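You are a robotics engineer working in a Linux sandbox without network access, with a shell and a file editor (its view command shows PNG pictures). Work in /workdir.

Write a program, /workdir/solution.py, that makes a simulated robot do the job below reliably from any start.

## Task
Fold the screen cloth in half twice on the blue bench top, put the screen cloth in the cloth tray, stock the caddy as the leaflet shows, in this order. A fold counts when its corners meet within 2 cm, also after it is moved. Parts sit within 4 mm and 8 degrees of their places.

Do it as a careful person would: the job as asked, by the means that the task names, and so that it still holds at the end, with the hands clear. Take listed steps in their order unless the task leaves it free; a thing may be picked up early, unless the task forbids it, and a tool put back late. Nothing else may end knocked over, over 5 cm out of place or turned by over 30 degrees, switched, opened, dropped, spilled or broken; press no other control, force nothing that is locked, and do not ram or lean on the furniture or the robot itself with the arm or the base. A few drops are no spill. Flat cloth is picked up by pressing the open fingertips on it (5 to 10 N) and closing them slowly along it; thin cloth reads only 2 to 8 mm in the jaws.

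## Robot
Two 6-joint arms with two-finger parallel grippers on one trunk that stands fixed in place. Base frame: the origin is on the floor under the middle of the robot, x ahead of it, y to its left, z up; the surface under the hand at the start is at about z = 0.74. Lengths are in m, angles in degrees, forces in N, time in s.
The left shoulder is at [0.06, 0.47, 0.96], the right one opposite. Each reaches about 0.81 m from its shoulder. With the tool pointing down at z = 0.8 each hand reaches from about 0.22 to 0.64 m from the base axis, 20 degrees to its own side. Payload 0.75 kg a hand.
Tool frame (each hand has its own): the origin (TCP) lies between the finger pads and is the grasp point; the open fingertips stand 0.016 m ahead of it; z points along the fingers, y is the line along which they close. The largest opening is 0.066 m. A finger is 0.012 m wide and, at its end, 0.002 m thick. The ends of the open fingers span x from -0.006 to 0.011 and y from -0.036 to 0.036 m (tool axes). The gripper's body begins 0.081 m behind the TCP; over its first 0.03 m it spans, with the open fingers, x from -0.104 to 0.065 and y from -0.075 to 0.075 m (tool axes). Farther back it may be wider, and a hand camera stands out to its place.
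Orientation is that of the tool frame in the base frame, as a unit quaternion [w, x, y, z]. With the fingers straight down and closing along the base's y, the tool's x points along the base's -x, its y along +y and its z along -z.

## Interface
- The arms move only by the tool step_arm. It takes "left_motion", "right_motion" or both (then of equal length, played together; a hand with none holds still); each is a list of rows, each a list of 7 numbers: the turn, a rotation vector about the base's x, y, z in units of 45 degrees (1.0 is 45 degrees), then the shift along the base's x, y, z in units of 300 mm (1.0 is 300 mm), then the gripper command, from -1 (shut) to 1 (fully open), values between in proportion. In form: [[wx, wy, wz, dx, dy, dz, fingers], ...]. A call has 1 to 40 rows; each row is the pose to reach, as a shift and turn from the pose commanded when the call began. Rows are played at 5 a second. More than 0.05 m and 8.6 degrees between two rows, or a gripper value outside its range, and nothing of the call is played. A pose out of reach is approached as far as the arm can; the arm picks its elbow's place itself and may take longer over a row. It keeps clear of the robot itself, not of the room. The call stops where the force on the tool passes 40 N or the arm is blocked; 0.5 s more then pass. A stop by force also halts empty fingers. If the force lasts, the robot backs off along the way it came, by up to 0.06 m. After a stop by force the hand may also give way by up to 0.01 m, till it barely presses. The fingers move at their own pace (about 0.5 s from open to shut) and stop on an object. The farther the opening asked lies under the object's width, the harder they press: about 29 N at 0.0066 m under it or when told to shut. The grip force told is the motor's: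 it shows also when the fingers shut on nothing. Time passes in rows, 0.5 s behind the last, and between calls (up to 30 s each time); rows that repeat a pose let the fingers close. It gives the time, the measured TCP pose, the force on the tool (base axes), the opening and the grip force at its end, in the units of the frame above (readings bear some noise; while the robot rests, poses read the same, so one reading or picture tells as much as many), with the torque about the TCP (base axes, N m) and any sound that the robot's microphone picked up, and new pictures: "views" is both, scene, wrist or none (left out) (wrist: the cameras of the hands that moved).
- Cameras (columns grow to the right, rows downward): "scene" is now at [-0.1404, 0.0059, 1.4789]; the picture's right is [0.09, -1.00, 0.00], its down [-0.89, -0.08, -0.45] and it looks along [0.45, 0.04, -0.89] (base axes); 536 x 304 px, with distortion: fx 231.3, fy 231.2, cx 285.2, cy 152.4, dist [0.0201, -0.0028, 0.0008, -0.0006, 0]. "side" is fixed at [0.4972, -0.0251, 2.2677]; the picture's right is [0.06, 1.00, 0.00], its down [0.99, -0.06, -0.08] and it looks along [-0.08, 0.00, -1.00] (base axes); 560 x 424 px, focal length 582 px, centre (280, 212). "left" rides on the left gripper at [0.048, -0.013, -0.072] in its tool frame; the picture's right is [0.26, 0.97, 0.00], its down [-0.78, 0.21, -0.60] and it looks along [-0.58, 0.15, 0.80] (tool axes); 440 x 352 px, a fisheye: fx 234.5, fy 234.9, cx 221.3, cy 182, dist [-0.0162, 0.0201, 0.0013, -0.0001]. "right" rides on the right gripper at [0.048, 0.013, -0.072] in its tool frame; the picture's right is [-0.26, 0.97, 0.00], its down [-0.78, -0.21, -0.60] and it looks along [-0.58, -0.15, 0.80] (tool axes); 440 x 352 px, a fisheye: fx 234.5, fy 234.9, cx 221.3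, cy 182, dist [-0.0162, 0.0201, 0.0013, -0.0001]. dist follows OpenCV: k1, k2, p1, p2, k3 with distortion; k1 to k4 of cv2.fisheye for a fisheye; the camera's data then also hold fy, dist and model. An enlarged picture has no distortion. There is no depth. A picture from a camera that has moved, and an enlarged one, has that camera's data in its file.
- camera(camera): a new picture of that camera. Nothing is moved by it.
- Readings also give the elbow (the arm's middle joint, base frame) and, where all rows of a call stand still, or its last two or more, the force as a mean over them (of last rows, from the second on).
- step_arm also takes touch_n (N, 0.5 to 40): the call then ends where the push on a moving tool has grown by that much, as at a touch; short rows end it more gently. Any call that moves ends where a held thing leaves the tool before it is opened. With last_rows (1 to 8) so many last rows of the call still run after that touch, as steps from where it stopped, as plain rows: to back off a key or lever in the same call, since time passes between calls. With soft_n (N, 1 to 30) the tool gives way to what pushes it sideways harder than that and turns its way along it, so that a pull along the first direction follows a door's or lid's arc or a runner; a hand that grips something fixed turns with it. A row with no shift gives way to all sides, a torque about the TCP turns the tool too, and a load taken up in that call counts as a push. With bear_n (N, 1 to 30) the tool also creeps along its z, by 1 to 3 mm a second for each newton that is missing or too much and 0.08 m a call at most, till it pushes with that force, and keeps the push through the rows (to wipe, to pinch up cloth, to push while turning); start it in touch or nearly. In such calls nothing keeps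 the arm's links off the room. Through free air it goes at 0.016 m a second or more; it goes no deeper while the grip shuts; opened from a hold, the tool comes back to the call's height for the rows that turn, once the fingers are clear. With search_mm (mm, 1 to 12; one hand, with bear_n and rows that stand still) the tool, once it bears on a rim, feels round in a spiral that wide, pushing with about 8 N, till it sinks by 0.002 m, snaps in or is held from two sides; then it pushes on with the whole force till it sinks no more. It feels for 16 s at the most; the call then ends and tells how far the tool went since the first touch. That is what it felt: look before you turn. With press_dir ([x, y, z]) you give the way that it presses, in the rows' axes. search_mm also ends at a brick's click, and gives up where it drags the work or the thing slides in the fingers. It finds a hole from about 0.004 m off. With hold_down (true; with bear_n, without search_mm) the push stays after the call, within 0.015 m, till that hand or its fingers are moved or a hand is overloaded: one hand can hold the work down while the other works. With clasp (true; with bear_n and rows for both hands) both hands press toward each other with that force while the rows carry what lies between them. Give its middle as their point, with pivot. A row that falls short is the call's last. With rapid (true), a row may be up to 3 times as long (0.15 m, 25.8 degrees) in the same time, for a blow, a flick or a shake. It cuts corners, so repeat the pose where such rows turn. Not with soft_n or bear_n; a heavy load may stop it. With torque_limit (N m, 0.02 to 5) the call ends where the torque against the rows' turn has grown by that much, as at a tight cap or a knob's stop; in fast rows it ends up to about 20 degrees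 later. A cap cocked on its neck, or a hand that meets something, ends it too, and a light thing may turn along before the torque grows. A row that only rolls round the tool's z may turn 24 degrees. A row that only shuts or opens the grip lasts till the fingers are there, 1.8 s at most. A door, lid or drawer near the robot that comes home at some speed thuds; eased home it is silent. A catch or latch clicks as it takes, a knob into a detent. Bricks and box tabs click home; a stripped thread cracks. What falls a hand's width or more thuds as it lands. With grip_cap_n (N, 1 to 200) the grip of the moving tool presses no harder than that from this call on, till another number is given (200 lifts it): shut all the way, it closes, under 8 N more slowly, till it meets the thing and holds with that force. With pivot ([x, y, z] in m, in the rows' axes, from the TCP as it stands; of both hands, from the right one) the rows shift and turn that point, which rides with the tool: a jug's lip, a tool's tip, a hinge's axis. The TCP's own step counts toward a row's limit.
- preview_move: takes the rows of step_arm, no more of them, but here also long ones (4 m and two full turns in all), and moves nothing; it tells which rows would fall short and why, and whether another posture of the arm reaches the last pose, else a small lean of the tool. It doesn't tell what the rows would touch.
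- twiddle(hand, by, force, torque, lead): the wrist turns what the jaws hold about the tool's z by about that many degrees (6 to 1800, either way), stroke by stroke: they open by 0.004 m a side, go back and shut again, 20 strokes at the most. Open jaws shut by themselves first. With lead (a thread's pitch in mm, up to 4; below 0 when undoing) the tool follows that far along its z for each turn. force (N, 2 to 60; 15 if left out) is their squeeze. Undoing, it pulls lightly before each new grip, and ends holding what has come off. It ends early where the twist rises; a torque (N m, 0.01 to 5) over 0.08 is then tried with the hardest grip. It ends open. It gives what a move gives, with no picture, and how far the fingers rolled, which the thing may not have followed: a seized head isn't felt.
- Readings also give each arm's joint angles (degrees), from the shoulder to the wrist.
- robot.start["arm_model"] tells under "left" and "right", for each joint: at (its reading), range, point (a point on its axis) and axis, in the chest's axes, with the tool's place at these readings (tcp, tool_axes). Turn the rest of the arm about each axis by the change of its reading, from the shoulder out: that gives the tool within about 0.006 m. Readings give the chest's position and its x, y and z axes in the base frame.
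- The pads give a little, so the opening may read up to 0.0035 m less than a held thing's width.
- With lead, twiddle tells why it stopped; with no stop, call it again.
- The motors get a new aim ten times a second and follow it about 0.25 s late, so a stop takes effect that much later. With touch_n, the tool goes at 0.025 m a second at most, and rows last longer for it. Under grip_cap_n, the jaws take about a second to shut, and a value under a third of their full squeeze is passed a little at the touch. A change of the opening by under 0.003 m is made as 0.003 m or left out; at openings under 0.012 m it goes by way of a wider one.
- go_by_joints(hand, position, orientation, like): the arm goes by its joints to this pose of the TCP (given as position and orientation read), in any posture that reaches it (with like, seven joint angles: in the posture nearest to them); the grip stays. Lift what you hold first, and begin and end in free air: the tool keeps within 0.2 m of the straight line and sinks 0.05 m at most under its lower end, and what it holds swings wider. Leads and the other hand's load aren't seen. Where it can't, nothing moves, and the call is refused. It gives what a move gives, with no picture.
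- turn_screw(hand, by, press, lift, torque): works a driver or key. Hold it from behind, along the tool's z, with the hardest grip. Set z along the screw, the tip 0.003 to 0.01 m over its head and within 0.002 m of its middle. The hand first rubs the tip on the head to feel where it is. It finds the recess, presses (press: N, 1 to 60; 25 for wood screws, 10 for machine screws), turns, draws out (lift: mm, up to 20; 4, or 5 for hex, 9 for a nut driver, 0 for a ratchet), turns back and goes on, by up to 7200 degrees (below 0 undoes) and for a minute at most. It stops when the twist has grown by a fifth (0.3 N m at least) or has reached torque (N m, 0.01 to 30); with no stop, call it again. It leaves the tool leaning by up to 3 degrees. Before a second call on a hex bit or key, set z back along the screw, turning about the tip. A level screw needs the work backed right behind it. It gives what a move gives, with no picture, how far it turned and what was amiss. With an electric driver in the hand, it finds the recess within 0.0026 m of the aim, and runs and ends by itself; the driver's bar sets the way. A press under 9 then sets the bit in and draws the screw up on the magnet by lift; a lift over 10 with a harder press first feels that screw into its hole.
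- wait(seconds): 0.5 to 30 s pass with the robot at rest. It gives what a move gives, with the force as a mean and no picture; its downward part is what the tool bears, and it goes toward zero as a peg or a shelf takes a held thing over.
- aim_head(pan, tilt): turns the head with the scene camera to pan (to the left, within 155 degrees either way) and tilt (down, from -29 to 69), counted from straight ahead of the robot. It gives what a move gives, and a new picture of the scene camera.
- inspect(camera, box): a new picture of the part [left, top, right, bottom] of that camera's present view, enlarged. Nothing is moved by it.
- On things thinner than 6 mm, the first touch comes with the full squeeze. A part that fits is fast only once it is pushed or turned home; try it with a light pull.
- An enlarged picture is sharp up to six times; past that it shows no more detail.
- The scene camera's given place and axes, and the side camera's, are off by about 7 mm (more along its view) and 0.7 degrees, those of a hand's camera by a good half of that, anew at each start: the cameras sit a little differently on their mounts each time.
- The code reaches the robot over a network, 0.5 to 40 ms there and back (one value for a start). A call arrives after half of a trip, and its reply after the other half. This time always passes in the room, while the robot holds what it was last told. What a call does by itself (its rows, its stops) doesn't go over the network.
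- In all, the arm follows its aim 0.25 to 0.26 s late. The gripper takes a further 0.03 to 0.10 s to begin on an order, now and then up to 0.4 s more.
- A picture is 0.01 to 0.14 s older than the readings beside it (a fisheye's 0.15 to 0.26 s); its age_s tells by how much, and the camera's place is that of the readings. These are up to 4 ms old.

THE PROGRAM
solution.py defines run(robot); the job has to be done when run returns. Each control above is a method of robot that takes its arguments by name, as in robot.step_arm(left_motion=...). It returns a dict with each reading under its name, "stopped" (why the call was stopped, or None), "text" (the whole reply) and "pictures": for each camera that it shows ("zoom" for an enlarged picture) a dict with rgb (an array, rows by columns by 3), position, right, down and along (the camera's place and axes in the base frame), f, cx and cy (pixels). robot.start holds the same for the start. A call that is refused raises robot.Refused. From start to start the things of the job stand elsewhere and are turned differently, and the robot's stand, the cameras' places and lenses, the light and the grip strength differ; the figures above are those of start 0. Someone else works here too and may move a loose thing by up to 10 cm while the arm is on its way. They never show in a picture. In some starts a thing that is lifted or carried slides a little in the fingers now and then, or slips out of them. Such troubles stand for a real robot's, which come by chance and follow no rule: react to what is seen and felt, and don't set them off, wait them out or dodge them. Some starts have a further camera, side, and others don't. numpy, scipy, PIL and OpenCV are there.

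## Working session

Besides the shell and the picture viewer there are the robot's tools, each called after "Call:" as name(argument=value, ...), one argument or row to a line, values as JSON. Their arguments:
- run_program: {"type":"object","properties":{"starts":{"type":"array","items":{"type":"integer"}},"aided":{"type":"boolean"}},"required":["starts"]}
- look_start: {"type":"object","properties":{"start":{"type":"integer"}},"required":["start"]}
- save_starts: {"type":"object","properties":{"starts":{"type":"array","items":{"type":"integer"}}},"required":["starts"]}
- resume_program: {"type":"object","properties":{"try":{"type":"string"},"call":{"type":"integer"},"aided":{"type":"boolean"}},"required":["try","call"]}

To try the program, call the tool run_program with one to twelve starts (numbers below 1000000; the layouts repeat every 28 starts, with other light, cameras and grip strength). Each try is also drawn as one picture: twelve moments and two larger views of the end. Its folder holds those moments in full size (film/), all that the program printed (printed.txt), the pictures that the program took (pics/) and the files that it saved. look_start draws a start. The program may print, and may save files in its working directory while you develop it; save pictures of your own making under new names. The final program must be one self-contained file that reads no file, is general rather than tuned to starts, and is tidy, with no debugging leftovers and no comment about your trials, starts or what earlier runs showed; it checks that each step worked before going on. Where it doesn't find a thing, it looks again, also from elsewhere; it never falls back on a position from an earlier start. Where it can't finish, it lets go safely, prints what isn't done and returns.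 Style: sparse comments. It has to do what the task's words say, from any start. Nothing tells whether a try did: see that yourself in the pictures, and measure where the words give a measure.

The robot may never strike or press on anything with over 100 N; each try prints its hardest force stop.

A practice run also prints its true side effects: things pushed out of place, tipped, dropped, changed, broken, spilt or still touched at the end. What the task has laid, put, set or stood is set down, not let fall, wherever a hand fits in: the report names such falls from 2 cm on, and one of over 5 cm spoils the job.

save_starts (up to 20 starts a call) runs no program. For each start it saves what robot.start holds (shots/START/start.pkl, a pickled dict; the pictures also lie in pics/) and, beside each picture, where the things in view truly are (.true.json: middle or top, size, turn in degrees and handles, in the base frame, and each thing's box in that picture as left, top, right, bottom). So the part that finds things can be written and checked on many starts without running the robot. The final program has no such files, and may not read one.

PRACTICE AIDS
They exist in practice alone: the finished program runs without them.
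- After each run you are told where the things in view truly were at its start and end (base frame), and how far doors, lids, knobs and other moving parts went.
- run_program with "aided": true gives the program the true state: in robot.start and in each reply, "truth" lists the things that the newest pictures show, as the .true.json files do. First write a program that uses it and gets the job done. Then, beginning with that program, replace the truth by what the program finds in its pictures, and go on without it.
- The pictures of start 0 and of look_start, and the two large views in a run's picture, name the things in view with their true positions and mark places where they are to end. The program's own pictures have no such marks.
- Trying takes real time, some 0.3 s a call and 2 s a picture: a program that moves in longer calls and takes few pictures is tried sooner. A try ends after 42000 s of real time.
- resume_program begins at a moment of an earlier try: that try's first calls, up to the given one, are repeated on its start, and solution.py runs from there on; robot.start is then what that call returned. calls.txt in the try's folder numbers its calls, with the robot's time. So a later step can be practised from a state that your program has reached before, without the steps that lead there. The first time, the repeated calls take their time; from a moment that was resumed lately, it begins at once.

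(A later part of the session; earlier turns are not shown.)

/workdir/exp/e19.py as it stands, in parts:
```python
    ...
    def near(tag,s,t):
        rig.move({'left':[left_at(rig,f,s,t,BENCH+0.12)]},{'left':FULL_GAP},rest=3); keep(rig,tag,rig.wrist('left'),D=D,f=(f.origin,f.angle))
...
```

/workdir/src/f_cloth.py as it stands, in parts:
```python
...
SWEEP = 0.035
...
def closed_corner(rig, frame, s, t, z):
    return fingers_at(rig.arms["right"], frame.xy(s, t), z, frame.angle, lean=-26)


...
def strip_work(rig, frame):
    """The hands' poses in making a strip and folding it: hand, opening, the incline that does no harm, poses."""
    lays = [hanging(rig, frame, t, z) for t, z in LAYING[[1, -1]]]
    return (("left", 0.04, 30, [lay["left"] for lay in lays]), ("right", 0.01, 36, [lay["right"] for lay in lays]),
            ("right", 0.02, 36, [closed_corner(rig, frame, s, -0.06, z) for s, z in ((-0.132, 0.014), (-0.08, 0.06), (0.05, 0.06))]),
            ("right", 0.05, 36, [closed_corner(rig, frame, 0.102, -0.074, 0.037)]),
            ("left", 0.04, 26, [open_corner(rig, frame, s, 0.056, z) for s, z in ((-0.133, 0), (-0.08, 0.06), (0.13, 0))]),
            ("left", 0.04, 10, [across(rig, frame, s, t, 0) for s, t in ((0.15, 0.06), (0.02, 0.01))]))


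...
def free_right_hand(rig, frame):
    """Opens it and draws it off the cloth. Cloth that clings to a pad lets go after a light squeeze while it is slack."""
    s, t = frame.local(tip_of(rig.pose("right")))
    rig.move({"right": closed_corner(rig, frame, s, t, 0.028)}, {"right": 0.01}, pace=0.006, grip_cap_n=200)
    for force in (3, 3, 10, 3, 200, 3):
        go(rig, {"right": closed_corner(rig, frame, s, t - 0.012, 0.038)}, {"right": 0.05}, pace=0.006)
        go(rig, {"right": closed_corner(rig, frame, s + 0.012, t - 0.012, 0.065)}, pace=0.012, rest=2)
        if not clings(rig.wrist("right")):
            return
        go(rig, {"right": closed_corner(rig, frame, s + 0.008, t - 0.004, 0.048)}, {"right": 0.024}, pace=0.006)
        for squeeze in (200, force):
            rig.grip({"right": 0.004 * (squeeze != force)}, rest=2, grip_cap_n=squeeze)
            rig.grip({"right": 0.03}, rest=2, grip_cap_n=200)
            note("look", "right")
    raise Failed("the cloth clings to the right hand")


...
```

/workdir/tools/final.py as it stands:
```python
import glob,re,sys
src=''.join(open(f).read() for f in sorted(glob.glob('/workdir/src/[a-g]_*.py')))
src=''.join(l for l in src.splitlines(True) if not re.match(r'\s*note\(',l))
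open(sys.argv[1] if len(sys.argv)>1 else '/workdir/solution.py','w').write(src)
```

View /tmp/m.png

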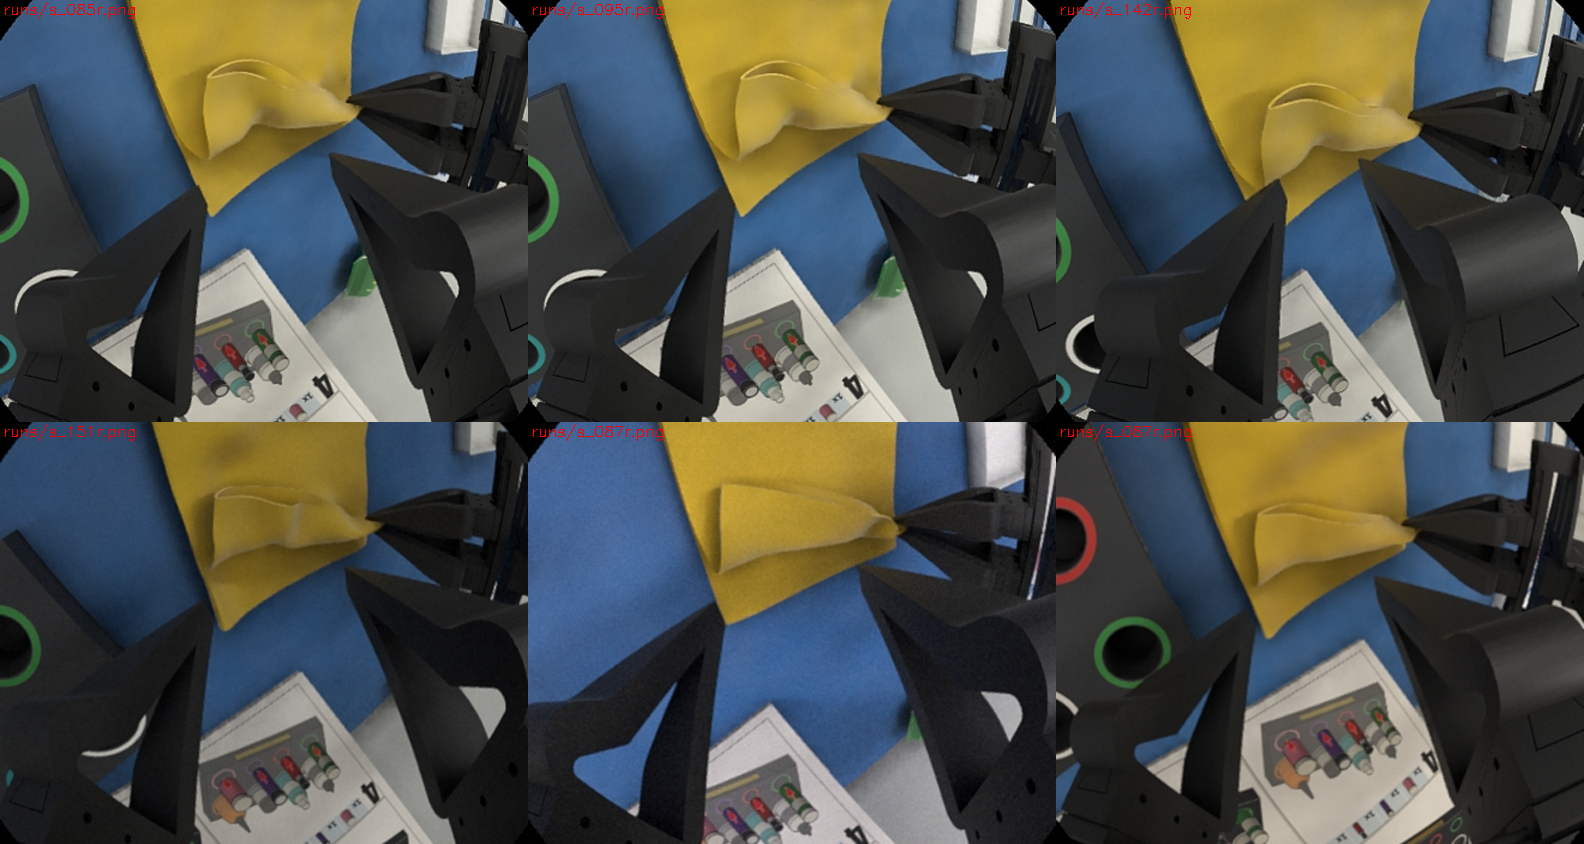

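```bash
cd /workdir && diff old/f_cloth_301.py src/f_cloth.py; cat src/g_run.py; sed -n 275,286p src/f_cloth.py
```

```text
8a9
> SWEEP = 0.035
372c373
<     for ahead, z, pace in ((0.015, 0.012, 0.004), (0.035, 0.012, 0.006), (0.039, 0.055, 0.015)):
---
>     for ahead, z, pace in ((0.015, 0.012, 0.004), (SWEEP, 0.012, 0.006), (SWEEP + 0.004, 0.055, 0.015)):
394,396c395,398
<     ends = np.c_[far[0] - hem + np.array([0.012, 0]), holds[:, 1] + far[1] - near[1] - 0.002]
<     together(rig, [at_corners(rig, frame, ends - s * U, z) for s, z in ((0.06, 0.062), (0.03, 0.034), (0.015, 0.015))], pace=0.012)
<     rig.move({"left": open_corner(rig, frame, far[0] - hem, ends[0, 1], 0.012)}, pace=0.004)
---
>     # The right hand stays behind, or its stiff hem would push the flap too far.
>     ends = np.c_[far[0] - hem - np.array([0, 0.028]), holds[:, 1] + far[1] - near[1] - 0.002]
>     together(rig, [at_corners(rig, frame, ends - s * U, z) for s, z in ((0.046, 0.062), (0.018, 0.034), (0.003, 0.015))], pace=0.012)
>     rig.move({"left": open_corner(rig, frame, *ends[0], 0.012)}, pace=0.004)


def let_go(rig):
    """Lowers what the hands still hold till it rests, opens them and takes them away."""
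    for hand in HANDS:
        if rig.arms[hand].order < 0.005 < 5 * rig.gap(hand):
            pose = rig.pose(hand)
            rig.move({hand: raised(pose, min(0, BENCH + 0.03 - pose[2]))}, pace=0.005, touch_n=8)
    rig.grip({hand: max(0.03, min(FULL_GAP, rig.gap(hand) + 0.01)) for hand in HANDS}, rows=3, rest=1, grip_cap_n=200)
    for hand in HANDS:
        pose = rig.pose(hand)
        rig.move({hand: [raised(pose, max(0, BENCH + 0.21 - pose[2])), PARK[hand]]})


def do_cloth(rig, bench, undone):
    line, span, frame = take_cloth(rig, bench)
    lay_strip(rig, line, span, frame)
    corner = fold_strip(rig, frame)
    note("cloth", frame, "f2")
    flatten(rig, frame, 0.0, corner - [0.007, 0.004], 0.018)
    corner, overhang = even_up(rig, frame, 0.0, corner)
    note("save", "packet", bench, frame, corner, overhang)
    undone.pop(0)
    frame = put_in_tray(rig, bench, Frame(frame.xy(*corner - 0.074), frame.angle))
    note("save", "tray", bench, frame)
    even_up(rig, frame, TRAY_FLOOR, np.array([0.074, 0.068]), 0.6 * overhang)
    park(rig, "left")
    undone.pop(0)


def run(robot):
    rig = Rig(robot)
    bench = Bench(rig)
    undone = ["folding the cloth", "putting it in the tray"] + ["stocking the " + part.name for part in PARTS]
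    try:
        park(rig, *HANDS)
        for hand, side in (("right", -1), ("left", 1)):
            calibrate(rig, hand, side)
        bench.see_tray()
        bench.survey()
        park(rig, "right")
        do_cloth(rig, bench, undone)
        bench.survey()
        for part in PARTS:
            Errand(bench, part).persist(Errand.insert)
            undone.pop(0)
        park(rig, "right")
    except (Failed, robot.Refused) as trouble:
        note("FAILED", trouble)
        print(f"Stopped: {trouble}. Not done: {', '.join(undone)}.")
        let_go(rig)


def see_near_corner(rig, frame, corner):
    """The strip's near open corner from close by, and how far inside it to pinch, going by the lower layer's corner that juts out."""
    go(rig, {"left": open_corner(rig, frame, corner[0] + 0.015, corner[1] - 0.005, 0.05)}, {"left": 0.04}, rest=2, grip_cap_n=200)
    rim = rim_in(rig.wrist("left"), frame)
    seen = corner_near(rim, corner, -U)
    corner = corner if seen is None else np.array([min(seen[0], corner[0] + 0.001), max(seen[1], corner[1] - 0.0015)])
    lower = max(rim[0][norm(rim[0] - corner) < 0.016] - corner, key=lambda point: point @ [-1, 0.22], default=-0.007 * V)
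    note("near", corner * 1000, float(lower[1] * 1000))
    return corner, np.clip(0.0097 - lower[1], 0.0135, 0.02)
```

```bash
cd /workdir && python3 - <<'E'
p='src/f_cloth.py'
s=open(p).read()
s=s.replace("SWEEP = 0.035\n","")
s=s.replace("((0.015, 0.012, 0.004), (SWEEP, 0.012, 0.006), (SWEEP + 0.004, 0.055, 0.015))","((0.015, 0.012, 0.004), (0.046, 0.012, 0.006), (0.05, 0.055, 0.015))")
s=s.replace("closed_corner(rig, frame, s + 0.012, t - 0.012, 0.065)","closed_corner(rig, frame, s + 0.028, t - 0.012, 0.065)")
s=s.replace("closed_corner(rig, frame, s + 0.008, t - 0.004, 0.048)","closed_corner(rig, frame, s + 0.018, t - 0.004, 0.048)")
s=s.replace('[closed_corner(rig, frame, 0.102, -0.074, 0.037)]','[closed_corner(rig, frame, s, -0.074, z) for s, z in ((0.088, 0.037), (0.116, 0.064))]')
s=s.replace("holds[:, 1] + far[1] - near[1] - 0.002]","holds[:, 1] + far[1] - near[1]]")
open(p,'w').write(s)
E
python3 tools/final.py && python3 tools/lint.py && cp solution.py sol_312.py && wc -l solution.py && grep -n "note\|open(" solution.py | head; cat tools/off.py | head -30
```

```text
1832 solution.py
import sys,pickle,glob,time; sys.path.insert(0,'/workdir/tools')
from tab2 import truth
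def load(*extra):
    G={}
    for f in sorted(glob.glob('/workdir/src/[a-z]_*.py'))+list(extra): exec(compile(open(f).read(),f,'exec'),G)
    return G
class Rb:
    def __init__(s,n): s.start=pickle.load(open(f'/workdir/shots/{n}/start.pkl','rb'))
def views(G,run,start):
    K=pickle.load(open(f'/workdir/runs/{run}_start{start}/keep.pkl','rb'))
    for k in K.values():
        v=G['View'].__new__(G['View']); v.__dict__.update(k['view']); v.rgb=v.rgb.astype('float32'); v.likeness={}; k['view']=v
    return K
```

Call:
run_program(
  starts=[601,602,603,604,605,606,607,608,609,610,611,612],
)

```text
start 601: the program ran to its end; ended at 447 s after 293 calls; force stops 0; side effects: none; picture: runs/312_start601/film.png
truly, at the start (base frame, m): screen cloth middle [0.431, 0.151, 0.741], its own corners [[0.252, 0.264, 0.741], [0.317, -0.027, 0.741], [0.608, 0.043, 0.742], [0.543, 0.324, 0.741]], 100% lying open; blue bench top top [0.535, 0.125, 0.74], turned -90.0 degrees; cloth tray inside top [0.385, 0.46, 0.744], turned -90.0 degrees; cleaning caddy middle [0.472, -0.172, 0.754], turned -92.0 degrees; solvent bottle middle [0.342, -0.077, 0.793], turned -86.0 degrees; screen spray middle [0.337, -0.431, 0.794], turned -49.0 degrees; finger cot tube middle [0.345, -0.168, 0.775], turned -21.0 degrees; air blower middle [0.256, -0.334, 0.794], turned 72.0 degrees; swab tube middle [0.23, -0.096, 0.783], turned 22.0 degrees; lens brush middle [0.288, -0.23, 0.78], turned -86.0 degrees; inspection torch middle [0.328, -0.281, 0.782], turned 94.0 degrees; sticker tub middle [0.421, -0.399, 0.769], turned 11.0 degrees
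truly, at the end (base frame, m): screen cloth middle [0.384, 0.471, 0.748], its own corners [[0.453, 0.399, 0.746], [0.451, 0.395, 0.758], [0.455, 0.411, 0.76], [0.447, 0.402, 0.745]], 26% lying open; blue bench top top [0.535, 0.125, 0.74], turned -90.0 degrees; cloth tray inside top [0.385, 0.46, 0.744], turned -90.0 degrees; cleaning caddy middle [0.472, -0.172, 0.754], turned -92.0 degrees; solvent bottle middle [0.506, -0.087, 0.798], turned -70.0 degrees; screen spray middle [0.504, -0.145, 0.799], turned -22.0 degrees; finger cot tube middle [0.501, -0.2, 0.78], turned -6.0 degrees; air blower middle [0.498, -0.26, 0.799], turned 64.0 degrees; swab tube middle [0.442, -0.083, 0.788], turned 51.0 degrees; lens brush middle [0.439, -0.143, 0.785], turned -61.0 degrees; inspection torch middle [0.438, -0.196, 0.787], turned 94.0 degrees; sticker tub middle [0.435, -0.256, 0.774], turned 30.0 degrees; cloth tray middle [0.385, 0.46, 0.752], turned -90.0 degrees; red lead middle [0.342, -0.815, 0.742]; red power plug middle [0.49, -0.78, 0.745], turned -90.0 degrees; red usb plug middle [0.488, -0.85, 0.744], turned -90.0 degrees

start 602: the program ran to its end; ended at 489 s after 311 calls; force stops 0; side effects: none; picture: runs/312_start602/film.png
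truly, at the start (base frame, m): screen cloth middle [0.368, 0.153, 0.741], its own corners [[0.193, 0.272, 0.741], [0.248, -0.021, 0.741], [0.541, 0.039, 0.742], [0.486, 0.322, 0.741]], 100% lying open; blue bench top top [0.535, 0.125, 0.74], turned -90.0 degrees; cloth tray inside top [0.385, 0.46, 0.744], turned -90.0 degrees; cleaning caddy middle [0.511, -0.208, 0.754], turned -101.0 degrees; solvent bottle middle [0.384, -0.248, 0.793], turned -149.0 degrees; screen spray middle [0.277, -0.182, 0.794], turned -45.0 degrees; finger cot tube middle [0.344, -0.182, 0.775], turned 98.0 degrees; air blower middle [0.362, -0.045, 0.794], turned 105.0 degrees; swab tube middle [0.209, -0.012, 0.783], turned 150.0 degrees; lens brush middle [0.224, -0.096, 0.78], turned -2.0 degrees; inspection torch middle [0.318, -0.275, 0.782], turned 176.0 degrees; sticker tub middle [0.383, -0.396, 0.769], turned -143.0 degrees; cloth tray middle [0.385, 0.46, 0.752], turned -90.0 degrees; leaflet middle [0.724, -0.099, 0.873], turned -86.0 degrees
truly, at the end (base frame, m): screen cloth middle [0.387, 0.468, 0.748], its own corners [[0.461, 0.398, 0.747], [0.458, 0.395, 0.748], [0.46, 0.408, 0.756], [0.454, 0.401, 0.745]], 28% lying open; blue bench top top [0.535, 0.125, 0.74], turned -90.0 degrees; cloth tray inside top [0.385, 0.46, 0.744], turned -90.0 degrees; cleaning caddy middle [0.511, -0.208, 0.754], turned -101.0 degrees; solvent bottle middle [0.557, -0.128, 0.798], turned -118.0 degrees; screen spray middle [0.545, -0.186, 0.799], turned -67.0 degrees; finger cot tube middle [0.537, -0.239, 0.78], turned 109.0 degrees; air blower middle [0.525, -0.299, 0.799], turned 71.0 degrees; swab tube middle [0.493, -0.115, 0.788], turned -73.0 degrees; lens brush middle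 [0.482, -0.173, 0.785], turned 55.0 degrees; inspection torch middle [0.473, -0.226, 0.787], turned 170.0 degrees; sticker tub middle [0.463, -0.286, 0.774], turned -132.0 degrees; cloth tray middle [0.385, 0.46, 0.752], turned -90.0 degrees; red lead middle [0.342, -0.815, 0.742]; red power plug middle [0.49, -0.78, 0.745], turned -90.0 degrees; red usb plug middle [0.488, -0.85, 0.744], turned -90.0 degrees

start 603: the program ran to its end; ended at 471 s after 309 calls; force stops 0; side effects: none; picture: runs/312_start603/film.png
truly, at the start (base frame, m): screen cloth middle [0.467, 0.057, 0.741], its own corners [[0.309, 0.198, 0.741], [0.325, -0.1, 0.741], [0.623, -0.079, 0.742], [0.606, 0.209, 0.741]], 100% lying open; blue bench top top [0.585, 0.025, 0.74], turned -90.0 degrees; cloth tray inside top [0.435, 0.36, 0.744], turned -90.0 degrees; cleaning caddy middle [0.585, -0.282, 0.754], turned -89.0 degrees; solvent bottle middle [0.546, -0.467, 0.793], turned 120.0 degrees; screen spray middle [0.347, -0.14, 0.794], turned -118.0 degrees; finger cot tube middle [0.433, -0.196, 0.775], turned -109.0 degrees; air blower middle [0.339, -0.456, 0.794], turned -77.0 degrees; swab tube middle [0.383, -0.323, 0.783], turned 75.0 degrees; lens brush middle [0.282, -0.282, 0.78], turned -89.0 degrees; inspection torch middle [0.331, -0.317, 0.782], turned 164.0 degrees; sticker tub middle [0.282, -0.205, 0.769], turned 43.0 degrees; cloth tray middle [0.435, 0.36, 0.752], turned -90.0 degrees
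truly, at the end (base frame, m): screen cloth middle [0.431, 0.368, 0.748], its own corners [[0.495, 0.291, 0.746], [0.493, 0.289, 0.756], [0.497, 0.3, 0.76], [0.489, 0.294, 0.745]], 27% lying open; blue bench top top [0.585, 0.025, 0.74], turned -90.0 degrees; cloth tray inside top [0.435, 0.36, 0.744], turned -90.0 degrees; cleaning caddy middle [0.585, -0.282, 0.754], turned -89.0 degrees; solvent bottle middle [0.614, -0.195, 0.798], turned 116.0 degrees; screen spray middle [0.615, -0.252, 0.799], turned -146.0 degrees; finger cot tube middle [0.616, -0.306, 0.78], turned -89.0 degrees; air blower middle [0.617, -0.369, 0.799], turned -109.0 degrees; swab tube middle [0.55, -0.195, 0.788], turned 80.0 degrees; lens brush middle [0.55, -0.253, 0.785], turned -55.0 degrees; inspection torch middle [0.551, -0.307, 0.787], turned 153.0 degrees; sticker tub middle [0.553, -0.368, 0.774], turned 4.0 degrees; cloth tray middle [0.435, 0.36, 0.752], turned -90.0 degrees; red lead middle [0.392, -0.915, 0.742]

start 604: the program ran to its end; ended at 440 s after 277 calls; force stops 0; side effects: none; picture: runs/312_start604/film.png
truly, at the start (base frame, m): screen cloth middle [0.413, 0.089, 0.741], its own corners [[0.252, 0.225, 0.741], [0.276, -0.071, 0.741], [0.573, -0.042, 0.742], [0.548, 0.245, 0.741]], 100% lying open; blue bench top top [0.585, 0.075, 0.74], turned -90.0 degrees; cloth tray inside top [0.435, 0.41, 0.744], turned -90.0 degrees; cleaning caddy middle [0.533, -0.369, 0.754], turned 97.0 degrees; solvent bottle middle [0.293, -0.338, 0.793], turned -163.0 degrees; screen spray middle [0.26, -0.239, 0.794], turned -27.0 degrees; finger cot tube middle [0.279, -0.181, 0.775], turned -73.0 degrees; air blower middle [0.379,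 -0.098, 0.794], turned 19.0 degrees; swab tube middle [0.403, -0.449, 0.783], turned -125.0 degrees; lens brush middle [0.349, -0.46, 0.78], turned -29.0 degrees; inspection torch middle [0.447, -0.131, 0.782], turned 4.0 degrees; sticker tub middle [0.381, -0.336, 0.769], turned -53.0 degrees; cloth tray middle [0.435, 0.41, 0.752], turned -90.0 degrees
truly, at the end (base frame, m): screen cloth middle [0.434, 0.434, 0.748], its own corners [[0.504, 0.36, 0.747], [0.495, 0.357, 0.749], [0.495, 0.362, 0.759], [0.502, 0.363, 0.745]], 26% lying open; blue bench top top [0.585, 0.075, 0.74], turned -90.0 degrees; cloth tray inside top [0.435, 0.41, 0.744], turned -90.0 degrees; cleaning caddy middle [0.533, -0.369, 0.754], turned 97.0 degrees; solvent bottle middle [0.513, -0.459, 0.798], turned 119.0 degrees; screen spray middle [0.506, -0.401, 0.799], turned -68.0 degrees; finger cot tube middle [0.499, -0.347, 0.78], turned -60.0 degrees; air blower middle [0.494, -0.287, 0.799], turned 23.0 degrees; swab tube middle [0.577, -0.451, 0.788], turned -126.0 degrees; lens brush middle [0.571, -0.394, 0.785], turned -93.0 degrees; inspection torch middle [0.564, -0.34, 0.787], turned -18.0 degrees; sticker tub middle [0.557, -0.279, 0.774], turned -54.0 degrees; cloth tray middle [0.435, 0.41, 0.752], turned -90.0 degrees; red lead middle [0.392, -0.865, 0.742]; red power plug middle [0.54, -0.83, 0.745], turned -90.0 degrees

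start 605: the program ran to its end; ended at 444 s after 288 calls; force stops 0; side effects: none; picture: runs/312_start605/film.png
truly, at the start (base frame, m): screen cloth middle [0.397, 0.068, 0.741], its own corners [[0.251, 0.221, 0.741], [0.243, -0.077, 0.741], [0.542, -0.08, 0.742], [0.548, 0.209, 0.741]], 100% lying open; blue bench top top [0.535, 0.025, 0.74], turned -90.0 degrees; cloth tray inside top [0.385, 0.36, 0.744], turned -90.0 degrees; cleaning caddy middle [0.518, -0.411, 0.754], turned -89.0 degrees; solvent bottle middle [0.387, -0.519, 0.793], turned 156.0 degrees; screen spray middle [0.293, -0.296, 0.794], turned 68.0 degrees; finger cot tube middle [0.39, -0.396, 0.775], turned -9.0 degrees; air blower middle [0.233, -0.199, 0.794], turned 111.0 degrees; swab tube middle [0.442, -0.143, 0.783], turned 63.0 degrees; lens brush middle [0.293, -0.406, 0.78], turned -78.0 degrees; inspection torch middle [0.352, -0.225, 0.782], turned -46.0 degrees; sticker tub middle [0.233, -0.339, 0.769], turned -1.0 degrees; cloth tray middle [0.385, 0.36, 0.752], turned -90.0 degrees
truly, at the end (base frame, m): screen cloth middle [0.383, 0.383, 0.748], its own corners [[0.451, 0.308, 0.747], [0.446, 0.308, 0.756], [0.446, 0.312, 0.76], [0.448, 0.313, 0.745]], 26% lying open; blue bench top top [0.535, 0.025, 0.74], turned -90.0 degrees; cloth tray inside top [0.385, 0.36, 0.744], turned -90.0 degrees; cleaning caddy middle [0.518, -0.411, 0.754], turned -89.0 degrees; solvent bottle middle [0.547, -0.322, 0.798], turned -139.0 degrees; screen spray middle [0.548, -0.381, 0.799], turned 42.0 degrees; finger cot tube middle [0.548, -0.435, 0.78], turned 32.0 degrees; air blower middle [0.551, -0.496, 0.799], turned 101.0 degrees; swab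 tube middle [0.483, -0.323, 0.788], turned 42.0 degrees; lens brush middle [0.483, -0.383, 0.785], turned -22.0 degrees; inspection torch middle [0.485, -0.436, 0.787], turned -81.0 degrees; sticker tub middle [0.485, -0.496, 0.774], turned -11.0 degrees; cloth tray middle [0.385, 0.36, 0.752], turned -90.0 degrees; red lead middle [0.342, -0.915, 0.742]; red power plug middle [0.49, -0.88, 0.745], turned -90.0 degrees

start 606: the program ran to its end; ended at 454 s after 256 calls; force stops 0; side effects: none; picture: runs/312_start606/film.png
truly, at the start (base frame, m): screen cloth middle [0.49, 0.107, 0.741], its own corners [[0.336, 0.251, 0.741], [0.345, -0.047, 0.741], [0.644, -0.032, 0.742], [0.632, 0.256, 0.741]], 100% lying open; blue bench top top [0.585, 0.075, 0.74], turned -90.0 degrees; cloth tray inside top [0.435, 0.41, 0.744], turned -90.0 degrees; cleaning caddy middle [0.569, -0.259, 0.754], turned -99.0 degrees; solvent bottle middle [0.334, -0.463, 0.793], turned -127.0 degrees; screen spray middle [0.4, -0.434, 0.794], turned -120.0 degrees; finger cot tube middle [0.354, -0.286, 0.775], turned -148.0 degrees; air blower middle [0.296, -0.357, 0.794], turned 49.0 degrees; swab tube middle [0.342, -0.114, 0.783], turned -29.0 degrees; lens brush middle [0.455, -0.205, 0.78], turned 36.0 degrees; inspection torch middle [0.454, -0.121, 0.782], turned -91.0 degrees; sticker tub middle [0.39, -0.174, 0.769], turned -39.0 degrees; cloth tray middle [0.435, 0.41, 0.752], turned -90.0 degrees
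truly, at the end (base frame, m): screen cloth middle [0.437, 0.42, 0.749], its own corners [[0.508, 0.351, 0.747], [0.505, 0.35, 0.753], [0.507, 0.365, 0.749], [0.5, 0.348, 0.746]], 26% lying open; blue bench top top [0.585, 0.075, 0.74], turned -90.0 degrees; cloth tray inside top [0.435, 0.41, 0.744], turned -90.0 degrees; cleaning caddy middle [0.569, -0.259, 0.754], turned -99.0 degrees; solvent bottle middle [0.59, -0.139, 0.787], turned 13.0 degrees; screen spray middle [0.604, -0.234, 0.799], turned -104.0 degrees; finger cot tube middle [0.354, -0.286, 0.775], turned -148.0 degrees; air blower middle [0.296, -0.357, 0.794], turned 49.0 degrees; swab tube middle [0.342, -0.114, 0.783], turned -29.0 degrees; lens brush middle [0.455, -0.205, 0.78], turned 36.0 degrees; inspection torch middle [0.302, -0.201, 0.782], turned -85.0 degrees; sticker tub middle [0.39, -0.174, 0.769], turned -39.0 degrees; cloth tray middle [0.435, 0.41, 0.752], turned -90.0 degrees; red lead middle [0.392, -0.865, 0.742]; red power plug middle [0.54, -0.83, 0.745], turned -90.0 degrees
Stopped: the solvent bottle does not stay in its place. Not done: stocking the solvent bottle, stocking the air blower, stocking the finger cot tube, stocking the sticker tub, stocking the inspection torch, stocking the lens brush, stocking the swab tube.

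start 607: the program ran to its end; ended at 472 s after 296 calls; force stops 0; side effects: none; picture: runs/312_start607/film.png
truly, at the start (base frame, m): screen cloth middle [0.407, 0.12, 0.741], its own corners [[0.243, 0.253, 0.741], [0.273, -0.043, 0.741], [0.57, -0.008, 0.742], [0.539, 0.279, 0.741]], 100% lying open; blue bench top top [0.585, 0.075, 0.74], turned -90.0 degrees; cloth tray inside top [0.435, 0.41, 0.744], turned -90.0 degrees; cleaning caddy middle [0.554, -0.308, 0.754], turned -65.0 degrees; solvent bottle middle [0.398, -0.307, 0.793], turned 50.0 degrees; screen spray middle [0.264, -0.337, 0.794], turned -171.0 degrees; finger cot tube middle [0.329, -0.388, 0.775], turned 166.0 degrees; air blower middle [0.293, -0.264, 0.794], turned 148.0 degrees; swab tube middle [0.291, -0.1, 0.783], turned -156.0 degrees; lens brush middle [0.447, -0.135, 0.78], turned -152.0 degrees; inspection torch middle [0.368, -0.442, 0.782], turned 43.0 degrees; sticker tub middle [0.385, -0.114, 0.769], turned -142.0 degrees; cloth tray middle [0.435, 0.41, 0.752], turned -90.0 degrees; leaflet middle [0.774, -0.225, 0.873], turned -90.0 degrees
truly, at the end (base frame, m): screen cloth middle [0.438, 0.419, 0.748], its own corners [[0.498, 0.351, 0.747], [0.494, 0.337, 0.751], [0.499, 0.348, 0.754], [0.498, 0.343, 0.745]], 26% lying open; blue bench top top [0.585, 0.075, 0.74], turned -90.0 degrees; cloth tray inside top [0.435, 0.41, 0.744], turned -90.0 degrees; cleaning caddy middle [0.554, -0.308, 0.754], turned -65.0 degrees; solvent bottle middle [0.544, -0.215, 0.798], turned 102.0 degrees; screen spray middle [0.568, -0.268, 0.799], turned 177.0 degrees; finger cot tube middle [0.594, -0.317, 0.78], turned 106.0 degrees; air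 blower middle [0.618, -0.372, 0.799], turned 116.0 degrees; swab tube middle [0.486, -0.243, 0.788], turned 174.0 degrees; lens brush middle [0.511, -0.296, 0.785], turned 119.0 degrees; inspection torch middle [0.534, -0.343, 0.787], turned 54.0 degrees; sticker tub middle [0.56, -0.4, 0.774], turned -171.0 degrees; cloth tray middle [0.435, 0.41, 0.752], turned -90.0 degrees; red lead middle [0.392, -0.865, 0.742]; red power plug middle [0.54, -0.83, 0.745], turned -90.0 degrees

start 608: the program ran to its end; ended at 464 s after 298 calls; force stops 0; side effects: none; picture: runs/312_start608/film.png
truly, at the start (base frame, m): screen cloth middle [0.37, 0.07, 0.741], its own corners [[0.224, 0.223, 0.741], [0.217, -0.075, 0.741], [0.515, -0.077, 0.742], [0.52, 0.211, 0.741]], 100% lying open; blue bench top top [0.535, 0.025, 0.74], turned -90.0 degrees; cloth tray inside top [0.385, 0.36, 0.744], turned -90.0 degrees; cleaning caddy middle [0.467, -0.262, 0.754], turned 93.0 degrees; solvent bottle middle [0.257, -0.424, 0.793], turned 174.0 degrees; screen spray middle [0.313, -0.149, 0.794], turned 85.0 degrees; finger cot tube middle [0.232, -0.357, 0.775], turned 167.0 degrees; air blower middle [0.338, -0.209, 0.794], turned -83.0 degrees; swab tube middle [0.231, -0.295, 0.783], turned 140.0 degrees; lens brush middle [0.286, -0.298, 0.78], turned 160.0 degrees; inspection torch middle [0.346, -0.378, 0.782], turned -127.0 degrees; sticker tub middle [0.342, -0.321, 0.769], turned -13.0 degrees; leaflet middle [0.695, -0.257, 0.873], turned -85.0 degrees; cloth tray middle [0.385, 0.36, 0.752], turned -90.0 degrees
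truly, at the end (base frame, m): screen cloth middle [0.38, 0.374, 0.748], its own corners [[0.441, 0.296, 0.746], [0.438, 0.293, 0.758], [0.447, 0.306, 0.759], [0.431, 0.298, 0.745]], 26% lying open; blue bench top top [0.535, 0.025, 0.74], turned -90.0 degrees; cloth tray inside top [0.385, 0.36, 0.744], turned -90.0 degrees; cleaning caddy middle [0.468, -0.262, 0.754], turned 93.0 degrees; solvent bottle middle [0.442, -0.352, 0.798], turned -134.0 degrees; screen spray middle [0.438, -0.292, 0.799], turned 49.0 degrees; finger cot tube middle [0.435, -0.239, 0.78], turned -75.0 degrees; air blower middle [0.431, -0.178, 0.799], turned -91.0 degrees; swab tube middle [0.507, -0.347, 0.788], turned 139.0 degrees; lens brush middle [0.502, -0.289, 0.785], turned -145.0 degrees; inspection torch middle [0.501, -0.235, 0.787], turned -118.0 degrees; sticker tub middle [0.497, -0.173, 0.774], turned 84.0 degrees; cloth tray middle [0.385, 0.36, 0.752], turned -90.0 degrees; red lead middle [0.342, -0.915, 0.742]; red power plug middle [0.49, -0.88, 0.745], turned -90.0 degrees

start 609: the program ran to its end; ended at 556 s after 330 calls; force stops 0; side effects: none; picture: runs/312_start609/film.png
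truly, at the start (base frame, m): screen cloth middle [0.412, 0.213, 0.741], its own corners [[0.248, 0.346, 0.741], [0.278, 0.05, 0.741], [0.575, 0.085, 0.742], [0.543, 0.372, 0.741]], 100% lying open; blue bench top top [0.535, 0.175, 0.74], turned -90.0 degrees; cloth tray inside top [0.385, 0.51, 0.744], turned -90.0 degrees; cleaning caddy middle [0.525, -0.125, 0.754], turned -81.0 degrees; solvent bottle middle [0.397, -0.008, 0.793], turned 28.0 degrees; screen spray middle [0.332, -0.146, 0.794], turned 57.0 degrees; finger cot tube middle [0.352, -0.213, 0.775], turned 65.0 degrees; air blower middle [0.218, -0.168, 0.794], turned -100.0 degrees; swab tube middle [0.284, -0.286, 0.783], turned 72.0 degrees; lens brush middle [0.307, -0.069, 0.78], turned -36.0 degrees; inspection torch middle [0.294, -0.206, 0.782], turned -155.0 degrees; sticker tub middle [0.247, -0.035, 0.769], turned 18.0 degrees; cloth tray middle [0.385, 0.51, 0.752], turned -90.0 degrees
truly, at the end (base frame, m): screen cloth middle [0.386, 0.525, 0.748], its own corners [[0.457, 0.453, 0.746], [0.456, 0.451, 0.757], [0.458, 0.466, 0.76], [0.451, 0.456, 0.745]], 27% lying open; blue bench top top [0.535, 0.175, 0.74], turned -90.0 degrees; cloth tray inside top [0.385, 0.51, 0.744], turned -90.0 degrees; cleaning caddy middle [0.525, -0.125, 0.754], turned -81.0 degrees; solvent bottle middle [0.542, -0.035, 0.798], turned -93.0 degrees; screen spray middle [0.551, -0.093, 0.799], turned 35.0 degrees; finger cot tube middle [0.559, -0.145, 0.78], turned 136.0 degrees; air blower middle [0.57, -0.205, 0.799], turned 106.0 degrees; swab tube middle [0.478, -0.043, 0.788], turned 89.0 degrees; lens brush middle [0.488, -0.102, 0.785], turned -13.0 degrees; inspection torch middle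 [0.497, -0.156, 0.787], turned -168.0 degrees; sticker tub middle [0.505, -0.215, 0.774], turned 32.0 degrees; cloth tray middle [0.385, 0.51, 0.752], turned -90.0 degrees; red lead middle [0.342, -0.765, 0.742]; red power plug middle [0.49, -0.73, 0.745], turned -90.0 degrees; red usb plug middle [0.488, -0.8, 0.744], turned -90.0 degrees

start 610: the program ran to its end; ended at 591 s after 365 calls; force stops 0; side effects: none; picture: runs/312_start610/film.png
truly, at the start (base frame, m): screen cloth middle [0.412, 0.011, 0.741], its own corners [[0.261, 0.159, 0.741], [0.263, -0.139, 0.741], [0.562, -0.132, 0.742], [0.558, 0.157, 0.741]], 99% lying open; blue bench top top [0.585, -0.025, 0.74], turned -90.0 degrees; cloth tray inside top [0.435, 0.31, 0.744], turned -90.0 degrees; cleaning caddy middle [0.577, -0.285, 0.754], turned -97.0 degrees; solvent bottle middle [0.511, -0.472, 0.793], turned 170.0 degrees; screen spray middle [0.366, -0.189, 0.794], turned -3.0 degrees; finger cot tube middle [0.316, -0.332, 0.775], turned 171.0 degrees; air blower middle [0.382, -0.337, 0.794], turned 148.0 degrees; swab tube middle [0.463, -0.348, 0.783], turned 85.0 degrees; lens brush middle [0.312, -0.475, 0.78], turned 7.0 degrees; inspection torch middle [0.297, -0.263, 0.782], turned -175.0 degrees; sticker tub middle [0.367, -0.267, 0.769], turned 161.0 degrees; cloth tray middle [0.435, 0.31, 0.752], turned -90.0 degrees
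truly, at the end (base frame, m): screen cloth middle [0.438, 0.315, 0.748], its own corners [[0.514, 0.254, 0.746], [0.508, 0.251, 0.75], [0.516, 0.257, 0.761], [0.508, 0.255, 0.745]], 26% lying open; blue bench top top [0.585, -0.025, 0.74], turned -90.0 degrees; cloth tray inside top [0.435, 0.31, 0.744], turned -90.0 degrees; cleaning caddy middle [0.577, -0.285, 0.754], turned -97.0 degrees; solvent bottle middle [0.618, -0.202, 0.798], turned 87.0 degrees; screen spray middle [0.611, -0.26, 0.799], turned -24.0 degrees; finger cot tube middle [0.604, -0.313, 0.78], turned -165.0 degrees; air blower middle [0.597, -0.374, 0.799], turned -174.0 degrees; swab tube middle [0.553, -0.194, 0.788], turned 102.0 degrees; lens brush middle [0.546, -0.253, 0.785], turned 71.0 degrees; inspection torch middle [0.539, -0.306, 0.787], turned 163.0 degrees; sticker tub middle [0.533, -0.365, 0.774], turned 140.0 degrees; cloth tray middle [0.435, 0.31, 0.752], turned -90.0 degrees

start 611: the program ran to its end; ended at 471 s after 288 calls; force stops 0; side effects: none; picture: runs/312_start611/film.png
truly, at the start (base frame, m): screen cloth middle [0.463, 0.1, 0.741], its own corners [[0.305, 0.24, 0.741], [0.322, -0.057, 0.741], [0.62, -0.035, 0.742], [0.601, 0.253, 0.741]], 100% lying open; blue bench top top [0.585, 0.075, 0.74], turned -90.0 degrees; cloth tray inside top [0.435, 0.41, 0.744], turned -90.0 degrees; cleaning caddy middle [0.56, -0.219, 0.754], turned 105.0 degrees; solvent bottle middle [0.43, -0.216, 0.793], turned 84.0 degrees; screen spray middle [0.321, -0.357, 0.794], turned -140.0 degrees; finger cot tube middle [0.31, -0.087, 0.775], turned 83.0 degrees; air blower middle [0.494, -0.399, 0.794], turned 152.0 degrees; swab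 tube middle [0.383, -0.084, 0.783], turned 72.0 degrees; lens brush middle [0.408, -0.307, 0.78], turned 135.0 degrees; inspection torch middle [0.321, -0.161, 0.782], turned -132.0 degrees; sticker tub middle [0.354, -0.228, 0.769], turned 41.0 degrees
truly, at the end (base frame, m): screen cloth middle [0.432, 0.426, 0.749], its own corners [[0.491, 0.344, 0.746], [0.487, 0.343, 0.755], [0.491, 0.352, 0.76], [0.484, 0.349, 0.745]], 25% lying open; blue bench top top [0.585, 0.075, 0.74], turned -90.0 degrees; cloth tray inside top [0.435, 0.41, 0.744], turned -90.0 degrees; cleaning caddy middle [0.56, -0.219, 0.754], turned 105.0 degrees; solvent bottle middle [0.553, -0.311, 0.798], turned 118.0 degrees; screen spray middle [0.538, -0.254, 0.799], turned -139.0 degrees; finger cot tube middle [0.522, -0.203, 0.78], turned 96.0 degrees; air blower middle [0.508, -0.144, 0.799], turned 179.0 degrees; swab tube middle [0.615, -0.294, 0.788], turned 40.0 degrees; lens brush middle [0.601, -0.238, 0.785], turned -126.0 degrees; inspection torch middle [0.585, -0.186, 0.787], turned -154.0 degrees; sticker tub middle [0.57, -0.127, 0.774], turned 45.0 degrees; cloth tray middle [0.435, 0.41, 0.752], turned -90.0 degrees; red lead middle [0.392, -0.865, 0.742]; red power plug middle [0.54, -0.83, 0.745], turned -90.0 degrees

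start 612: the program ran to its end; ended at 433 s after 278 calls; force stops 0; side effects: none; picture: runs/312_start612/film.png
truly, at the start (base frame, m): screen cloth middle [0.418, 0.116, 0.741], its own corners [[0.252, 0.246, 0.741], [0.287, -0.049, 0.741], [0.583, -0.01, 0.742], [0.547, 0.277, 0.741]], 100% lying open; blue bench top top [0.585, 0.075, 0.74], turned -90.0 degrees; cloth tray inside top [0.435, 0.41, 0.744], turned -90.0 degrees; cleaning caddy middle [0.517, -0.223, 0.754], turned -94.0 degrees; solvent bottle middle [0.41, -0.301, 0.793], turned -176.0 degrees; screen spray middle [0.412, -0.143, 0.794], turned -85.0 degrees; finger cot tube middle [0.569, -0.433, 0.775], turned 115.0 degrees; air blower middle [0.313, -0.419, 0.794], turned 12.0 degrees; swab tube middle [0.369, -0.078, 0.783], turned -89.0 degrees; lens brush middle [0.303, -0.341, 0.78], turned 135.0 degrees; inspection torch middle [0.428, -0.394, 0.782], turned -139.0 degrees; sticker tub middle [0.309, -0.232, 0.769], turned 37.0 degrees; cloth tray middle [0.435, 0.41, 0.752], turned -90.0 degrees
truly, at the end (base frame, m): screen cloth middle [0.428, 0.431, 0.748], its own corners [[0.494, 0.356, 0.746], [0.489, 0.351, 0.757], [0.49, 0.361, 0.759], [0.49, 0.358, 0.745]], 26% lying open; blue bench top top [0.585, 0.075, 0.74], turned -90.0 degrees; cloth tray inside top [0.435, 0.41, 0.744], turned -90.0 degrees; cleaning caddy middle [0.517, -0.223, 0.754], turned -94.0 degrees; solvent bottle middle [0.553, -0.139, 0.798], turned -122.0 degrees; screen spray middle [0.55, -0.197, 0.799], turned -98.0 degrees; finger cot tube middle [0.546, -0.251, 0.78], turned 175.0 degrees; air blower middle [0.542, -0.31, 0.799], turned 19.0 degrees; swab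 tube middle [0.49, -0.134, 0.788], turned -103.0 degrees; lens brush middle [0.484, -0.193, 0.785], turned 168.0 degrees; inspection torch middle [0.482, -0.247, 0.787], turned -121.0 degrees; sticker tub middle [0.477, -0.306, 0.774], turned 15.0 degrees; cloth tray middle [0.435, 0.41, 0.752], turned -90.0 degrees; red lead middle [0.392, -0.865, 0.742]; red power plug middle [0.54, -0.83, 0.745], turned -90.0 degrees
```

```bash
cd /workdir && python3 tools/cm.py <<'E'
601 [[0.453, 0.399, 0.746], [0.451, 0.395, 0.758], [0.455, 0.411, 0.76], [0.447, 0.402, 0.745]]
602 [[0.461, 0.398, 0.747], [0.458, 0.395, 0.748], [0.46, 0.408, 0.756], [0.454, 0.401, 0.745]]
603 [[0.495, 0.291, 0.746], [0.493, 0.289, 0.756], [0.497, 0.3, 0.76], [0.489, 0.294, 0.745]]
604 [[0.504, 0.36, 0.747], [0.495, 0.357, 0.749], [0.495, 0.362, 0.759], [0.502, 0.363, 0.745]]
605 [[0.451, 0.308, 0.747], [0.446, 0.308, 0.756], [0.446, 0.312, 0.76], [0.448, 0.313, 0.745]]
606 [[0.508, 0.351, 0.747], [0.505, 0.35, 0.753], [0.507, 0.365, 0.749], [0.5, 0.348, 0.746]]
607 [[0.498, 0.351, 0.747], [0.494, 0.337, 0.751], [0.499, 0.348, 0.754], [0.498, 0.343, 0.745]]
608 [[0.441, 0.296, 0.746], [0.438, 0.293, 0.758], [0.447, 0.306, 0.759], [0.431, 0.298, 0.745]]
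609 [[0.457, 0.453, 0.746], [0.456, 0.451, 0.757], [0.458, 0.466, 0.76], [0.451, 0.456, 0.745]]
610 [[0.514, 0.254, 0.746], [0.508, 0.251, 0.75], [0.516, 0.257, 0.761], [0.508, 0.255, 0.745]]
611 [[0.491, 0.344, 0.746], [0.487, 0.343, 0.755], [0.491, 0.352, 0.76], [0.484, 0.349, 0.745]]
612 [[0.494, 0.356, 0.746], [0.489, 0.351, 0.757], [0.49, 0.361, 0.759], [0.49, 0.358, 0.745]]
E
cat tools/cm.py; tail -60 runs/312_start606/calls.txt | cut -c1-170; ls runs/312_start606/pics | tail -30
```

```text
601 3D 19.2 2D 16.5 (3 6 1) (7 4 13) (-9 8 15)
602 3D 15.4 2D 13.2 (3 7 2) (6 4 3) (-7 6 11)
603 3D 18.0 2D 11.7 (3 6 1) (5 4 11) (-6 8 15)
604 3D 15.7 2D 9.5 (3 2 2) (6 -7 4) (1 -7 14)
605 3D 15.2 2D 6.4 (5 3 2) (5 -2 11) (1 -2 15)
606 3D 18.6 2D 18.4 (-3 8 1) (-2 5 7) (-17 7 3)
607 3D 15.1 2D 14.6 (-8 0 2) (6 -4 6) (-5 1 9)
608 3D 22.7 2D 17.9 (2 10 1) (5 7 13) (-8 16 14)
609 3D 19.3 2D 15.1 (3 6 1) (5 5 12) (-10 7 15)
610 3D 18.0 2D 10.0 (1 6 1) (4 0 5) (-2 8 16)
611 3D 16.8 2D 9.8 (5 7 1) (6 3 10) (-3 7 15)
612 3D 14.5 2D 10.0 (2 4 1) (7 -1 12) (-3 0 14)
"""corner distances: lines 'start [[..]]' on stdin"""
import sys,numpy as np
for l in sys.stdin:
    k,c=l.split(' ',1); c=np.array(eval(c))*1000; D=c[:,None]-c
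    L=(c[:3]-c[3])@np.array([[0,1,0],[-1,0,0],[0,0,1]])
    print(k,'3D %.1f 2D %.1f'%(np.linalg.norm(D,axis=2).max(),np.linalg.norm(D[...,:2],axis=2).max()),' '.join('(%d %d %d)'%tuple(np.round(r)) for r in L))
197 340.7 s step_arm
198 340.8 s camera
199 341.8 s step_arm
200 341.9 s camera
201 342.9 s step_arm
202 343.0 s camera
203 344.7 s step_arm
204 344.7 s camera
205 346.1 s step_arm
206 348.3 s step_arm
207 350.7 s step_arm
208 350.7 s camera
209 355.4 s step_arm
210 355.4 s camera
211 358.4 s step_arm
212 358.4 s camera
213 359.4 s step_arm
214 361.2 s step_arm
215 364.9 s step_arm
216 368.7 s step_arm
217 368.7 s camera
218 372.0 s step_arm
219 372.7 s step_arm
220 373.4 s step_arm
221 375.6 s step_arm
222 378.2 s step_arm
223 380.2 s step_arm
224 381.4 s step_arm
225 385.9 s step_arm
226 386.0 s inspect
227 388.9 s step_arm
228 388.9 s camera
229 393.4 s step_arm
230 393.4 s camera
231 395.0 s step_arm
232 396.1 s step_arm
233 399.2 s step_arm
234 399.3 s inspect
235 402.2 s step_arm
236 402.3 s camera
237 408.5 s step_arm
238 408.5 s camera
239 411.4 s step_arm
240 411.4 s camera
241 412.4 s step_arm
242 414.3 s step_arm
243 420.7 s step_arm
244 423.1 s step_arm
245 424.2 s step_arm
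246 428.4 s step_arm
247 428.4 s inspect
248 431.3 s step_arm
249 431.4 s camera
250 440.8 s step_arm
251 440.8 s camera
252 442.3 s step_arm
253 443.4 s step_arm
254 445.2 s step_arm
255 446.3 s step_arm
256 454.1 s step_arm
235_right.json
235_right.png
240_right.json
240_right.png
242_right.json
242_right.png
244_right.json
244_right.png
250_right.json
250_right.png
260_zoom.json
260_zoom.png
262_right.json
262_right.png
264_right.json
264_right.png
268_zoom.json
268_zoom.png
270_right.json
270_right.png
273_right.json
273_right.png
275_right.json
275_right.png
282_zoom.json
282_zoom.png
285_right.json
285_right.png
287_right.json
287_right.png
```

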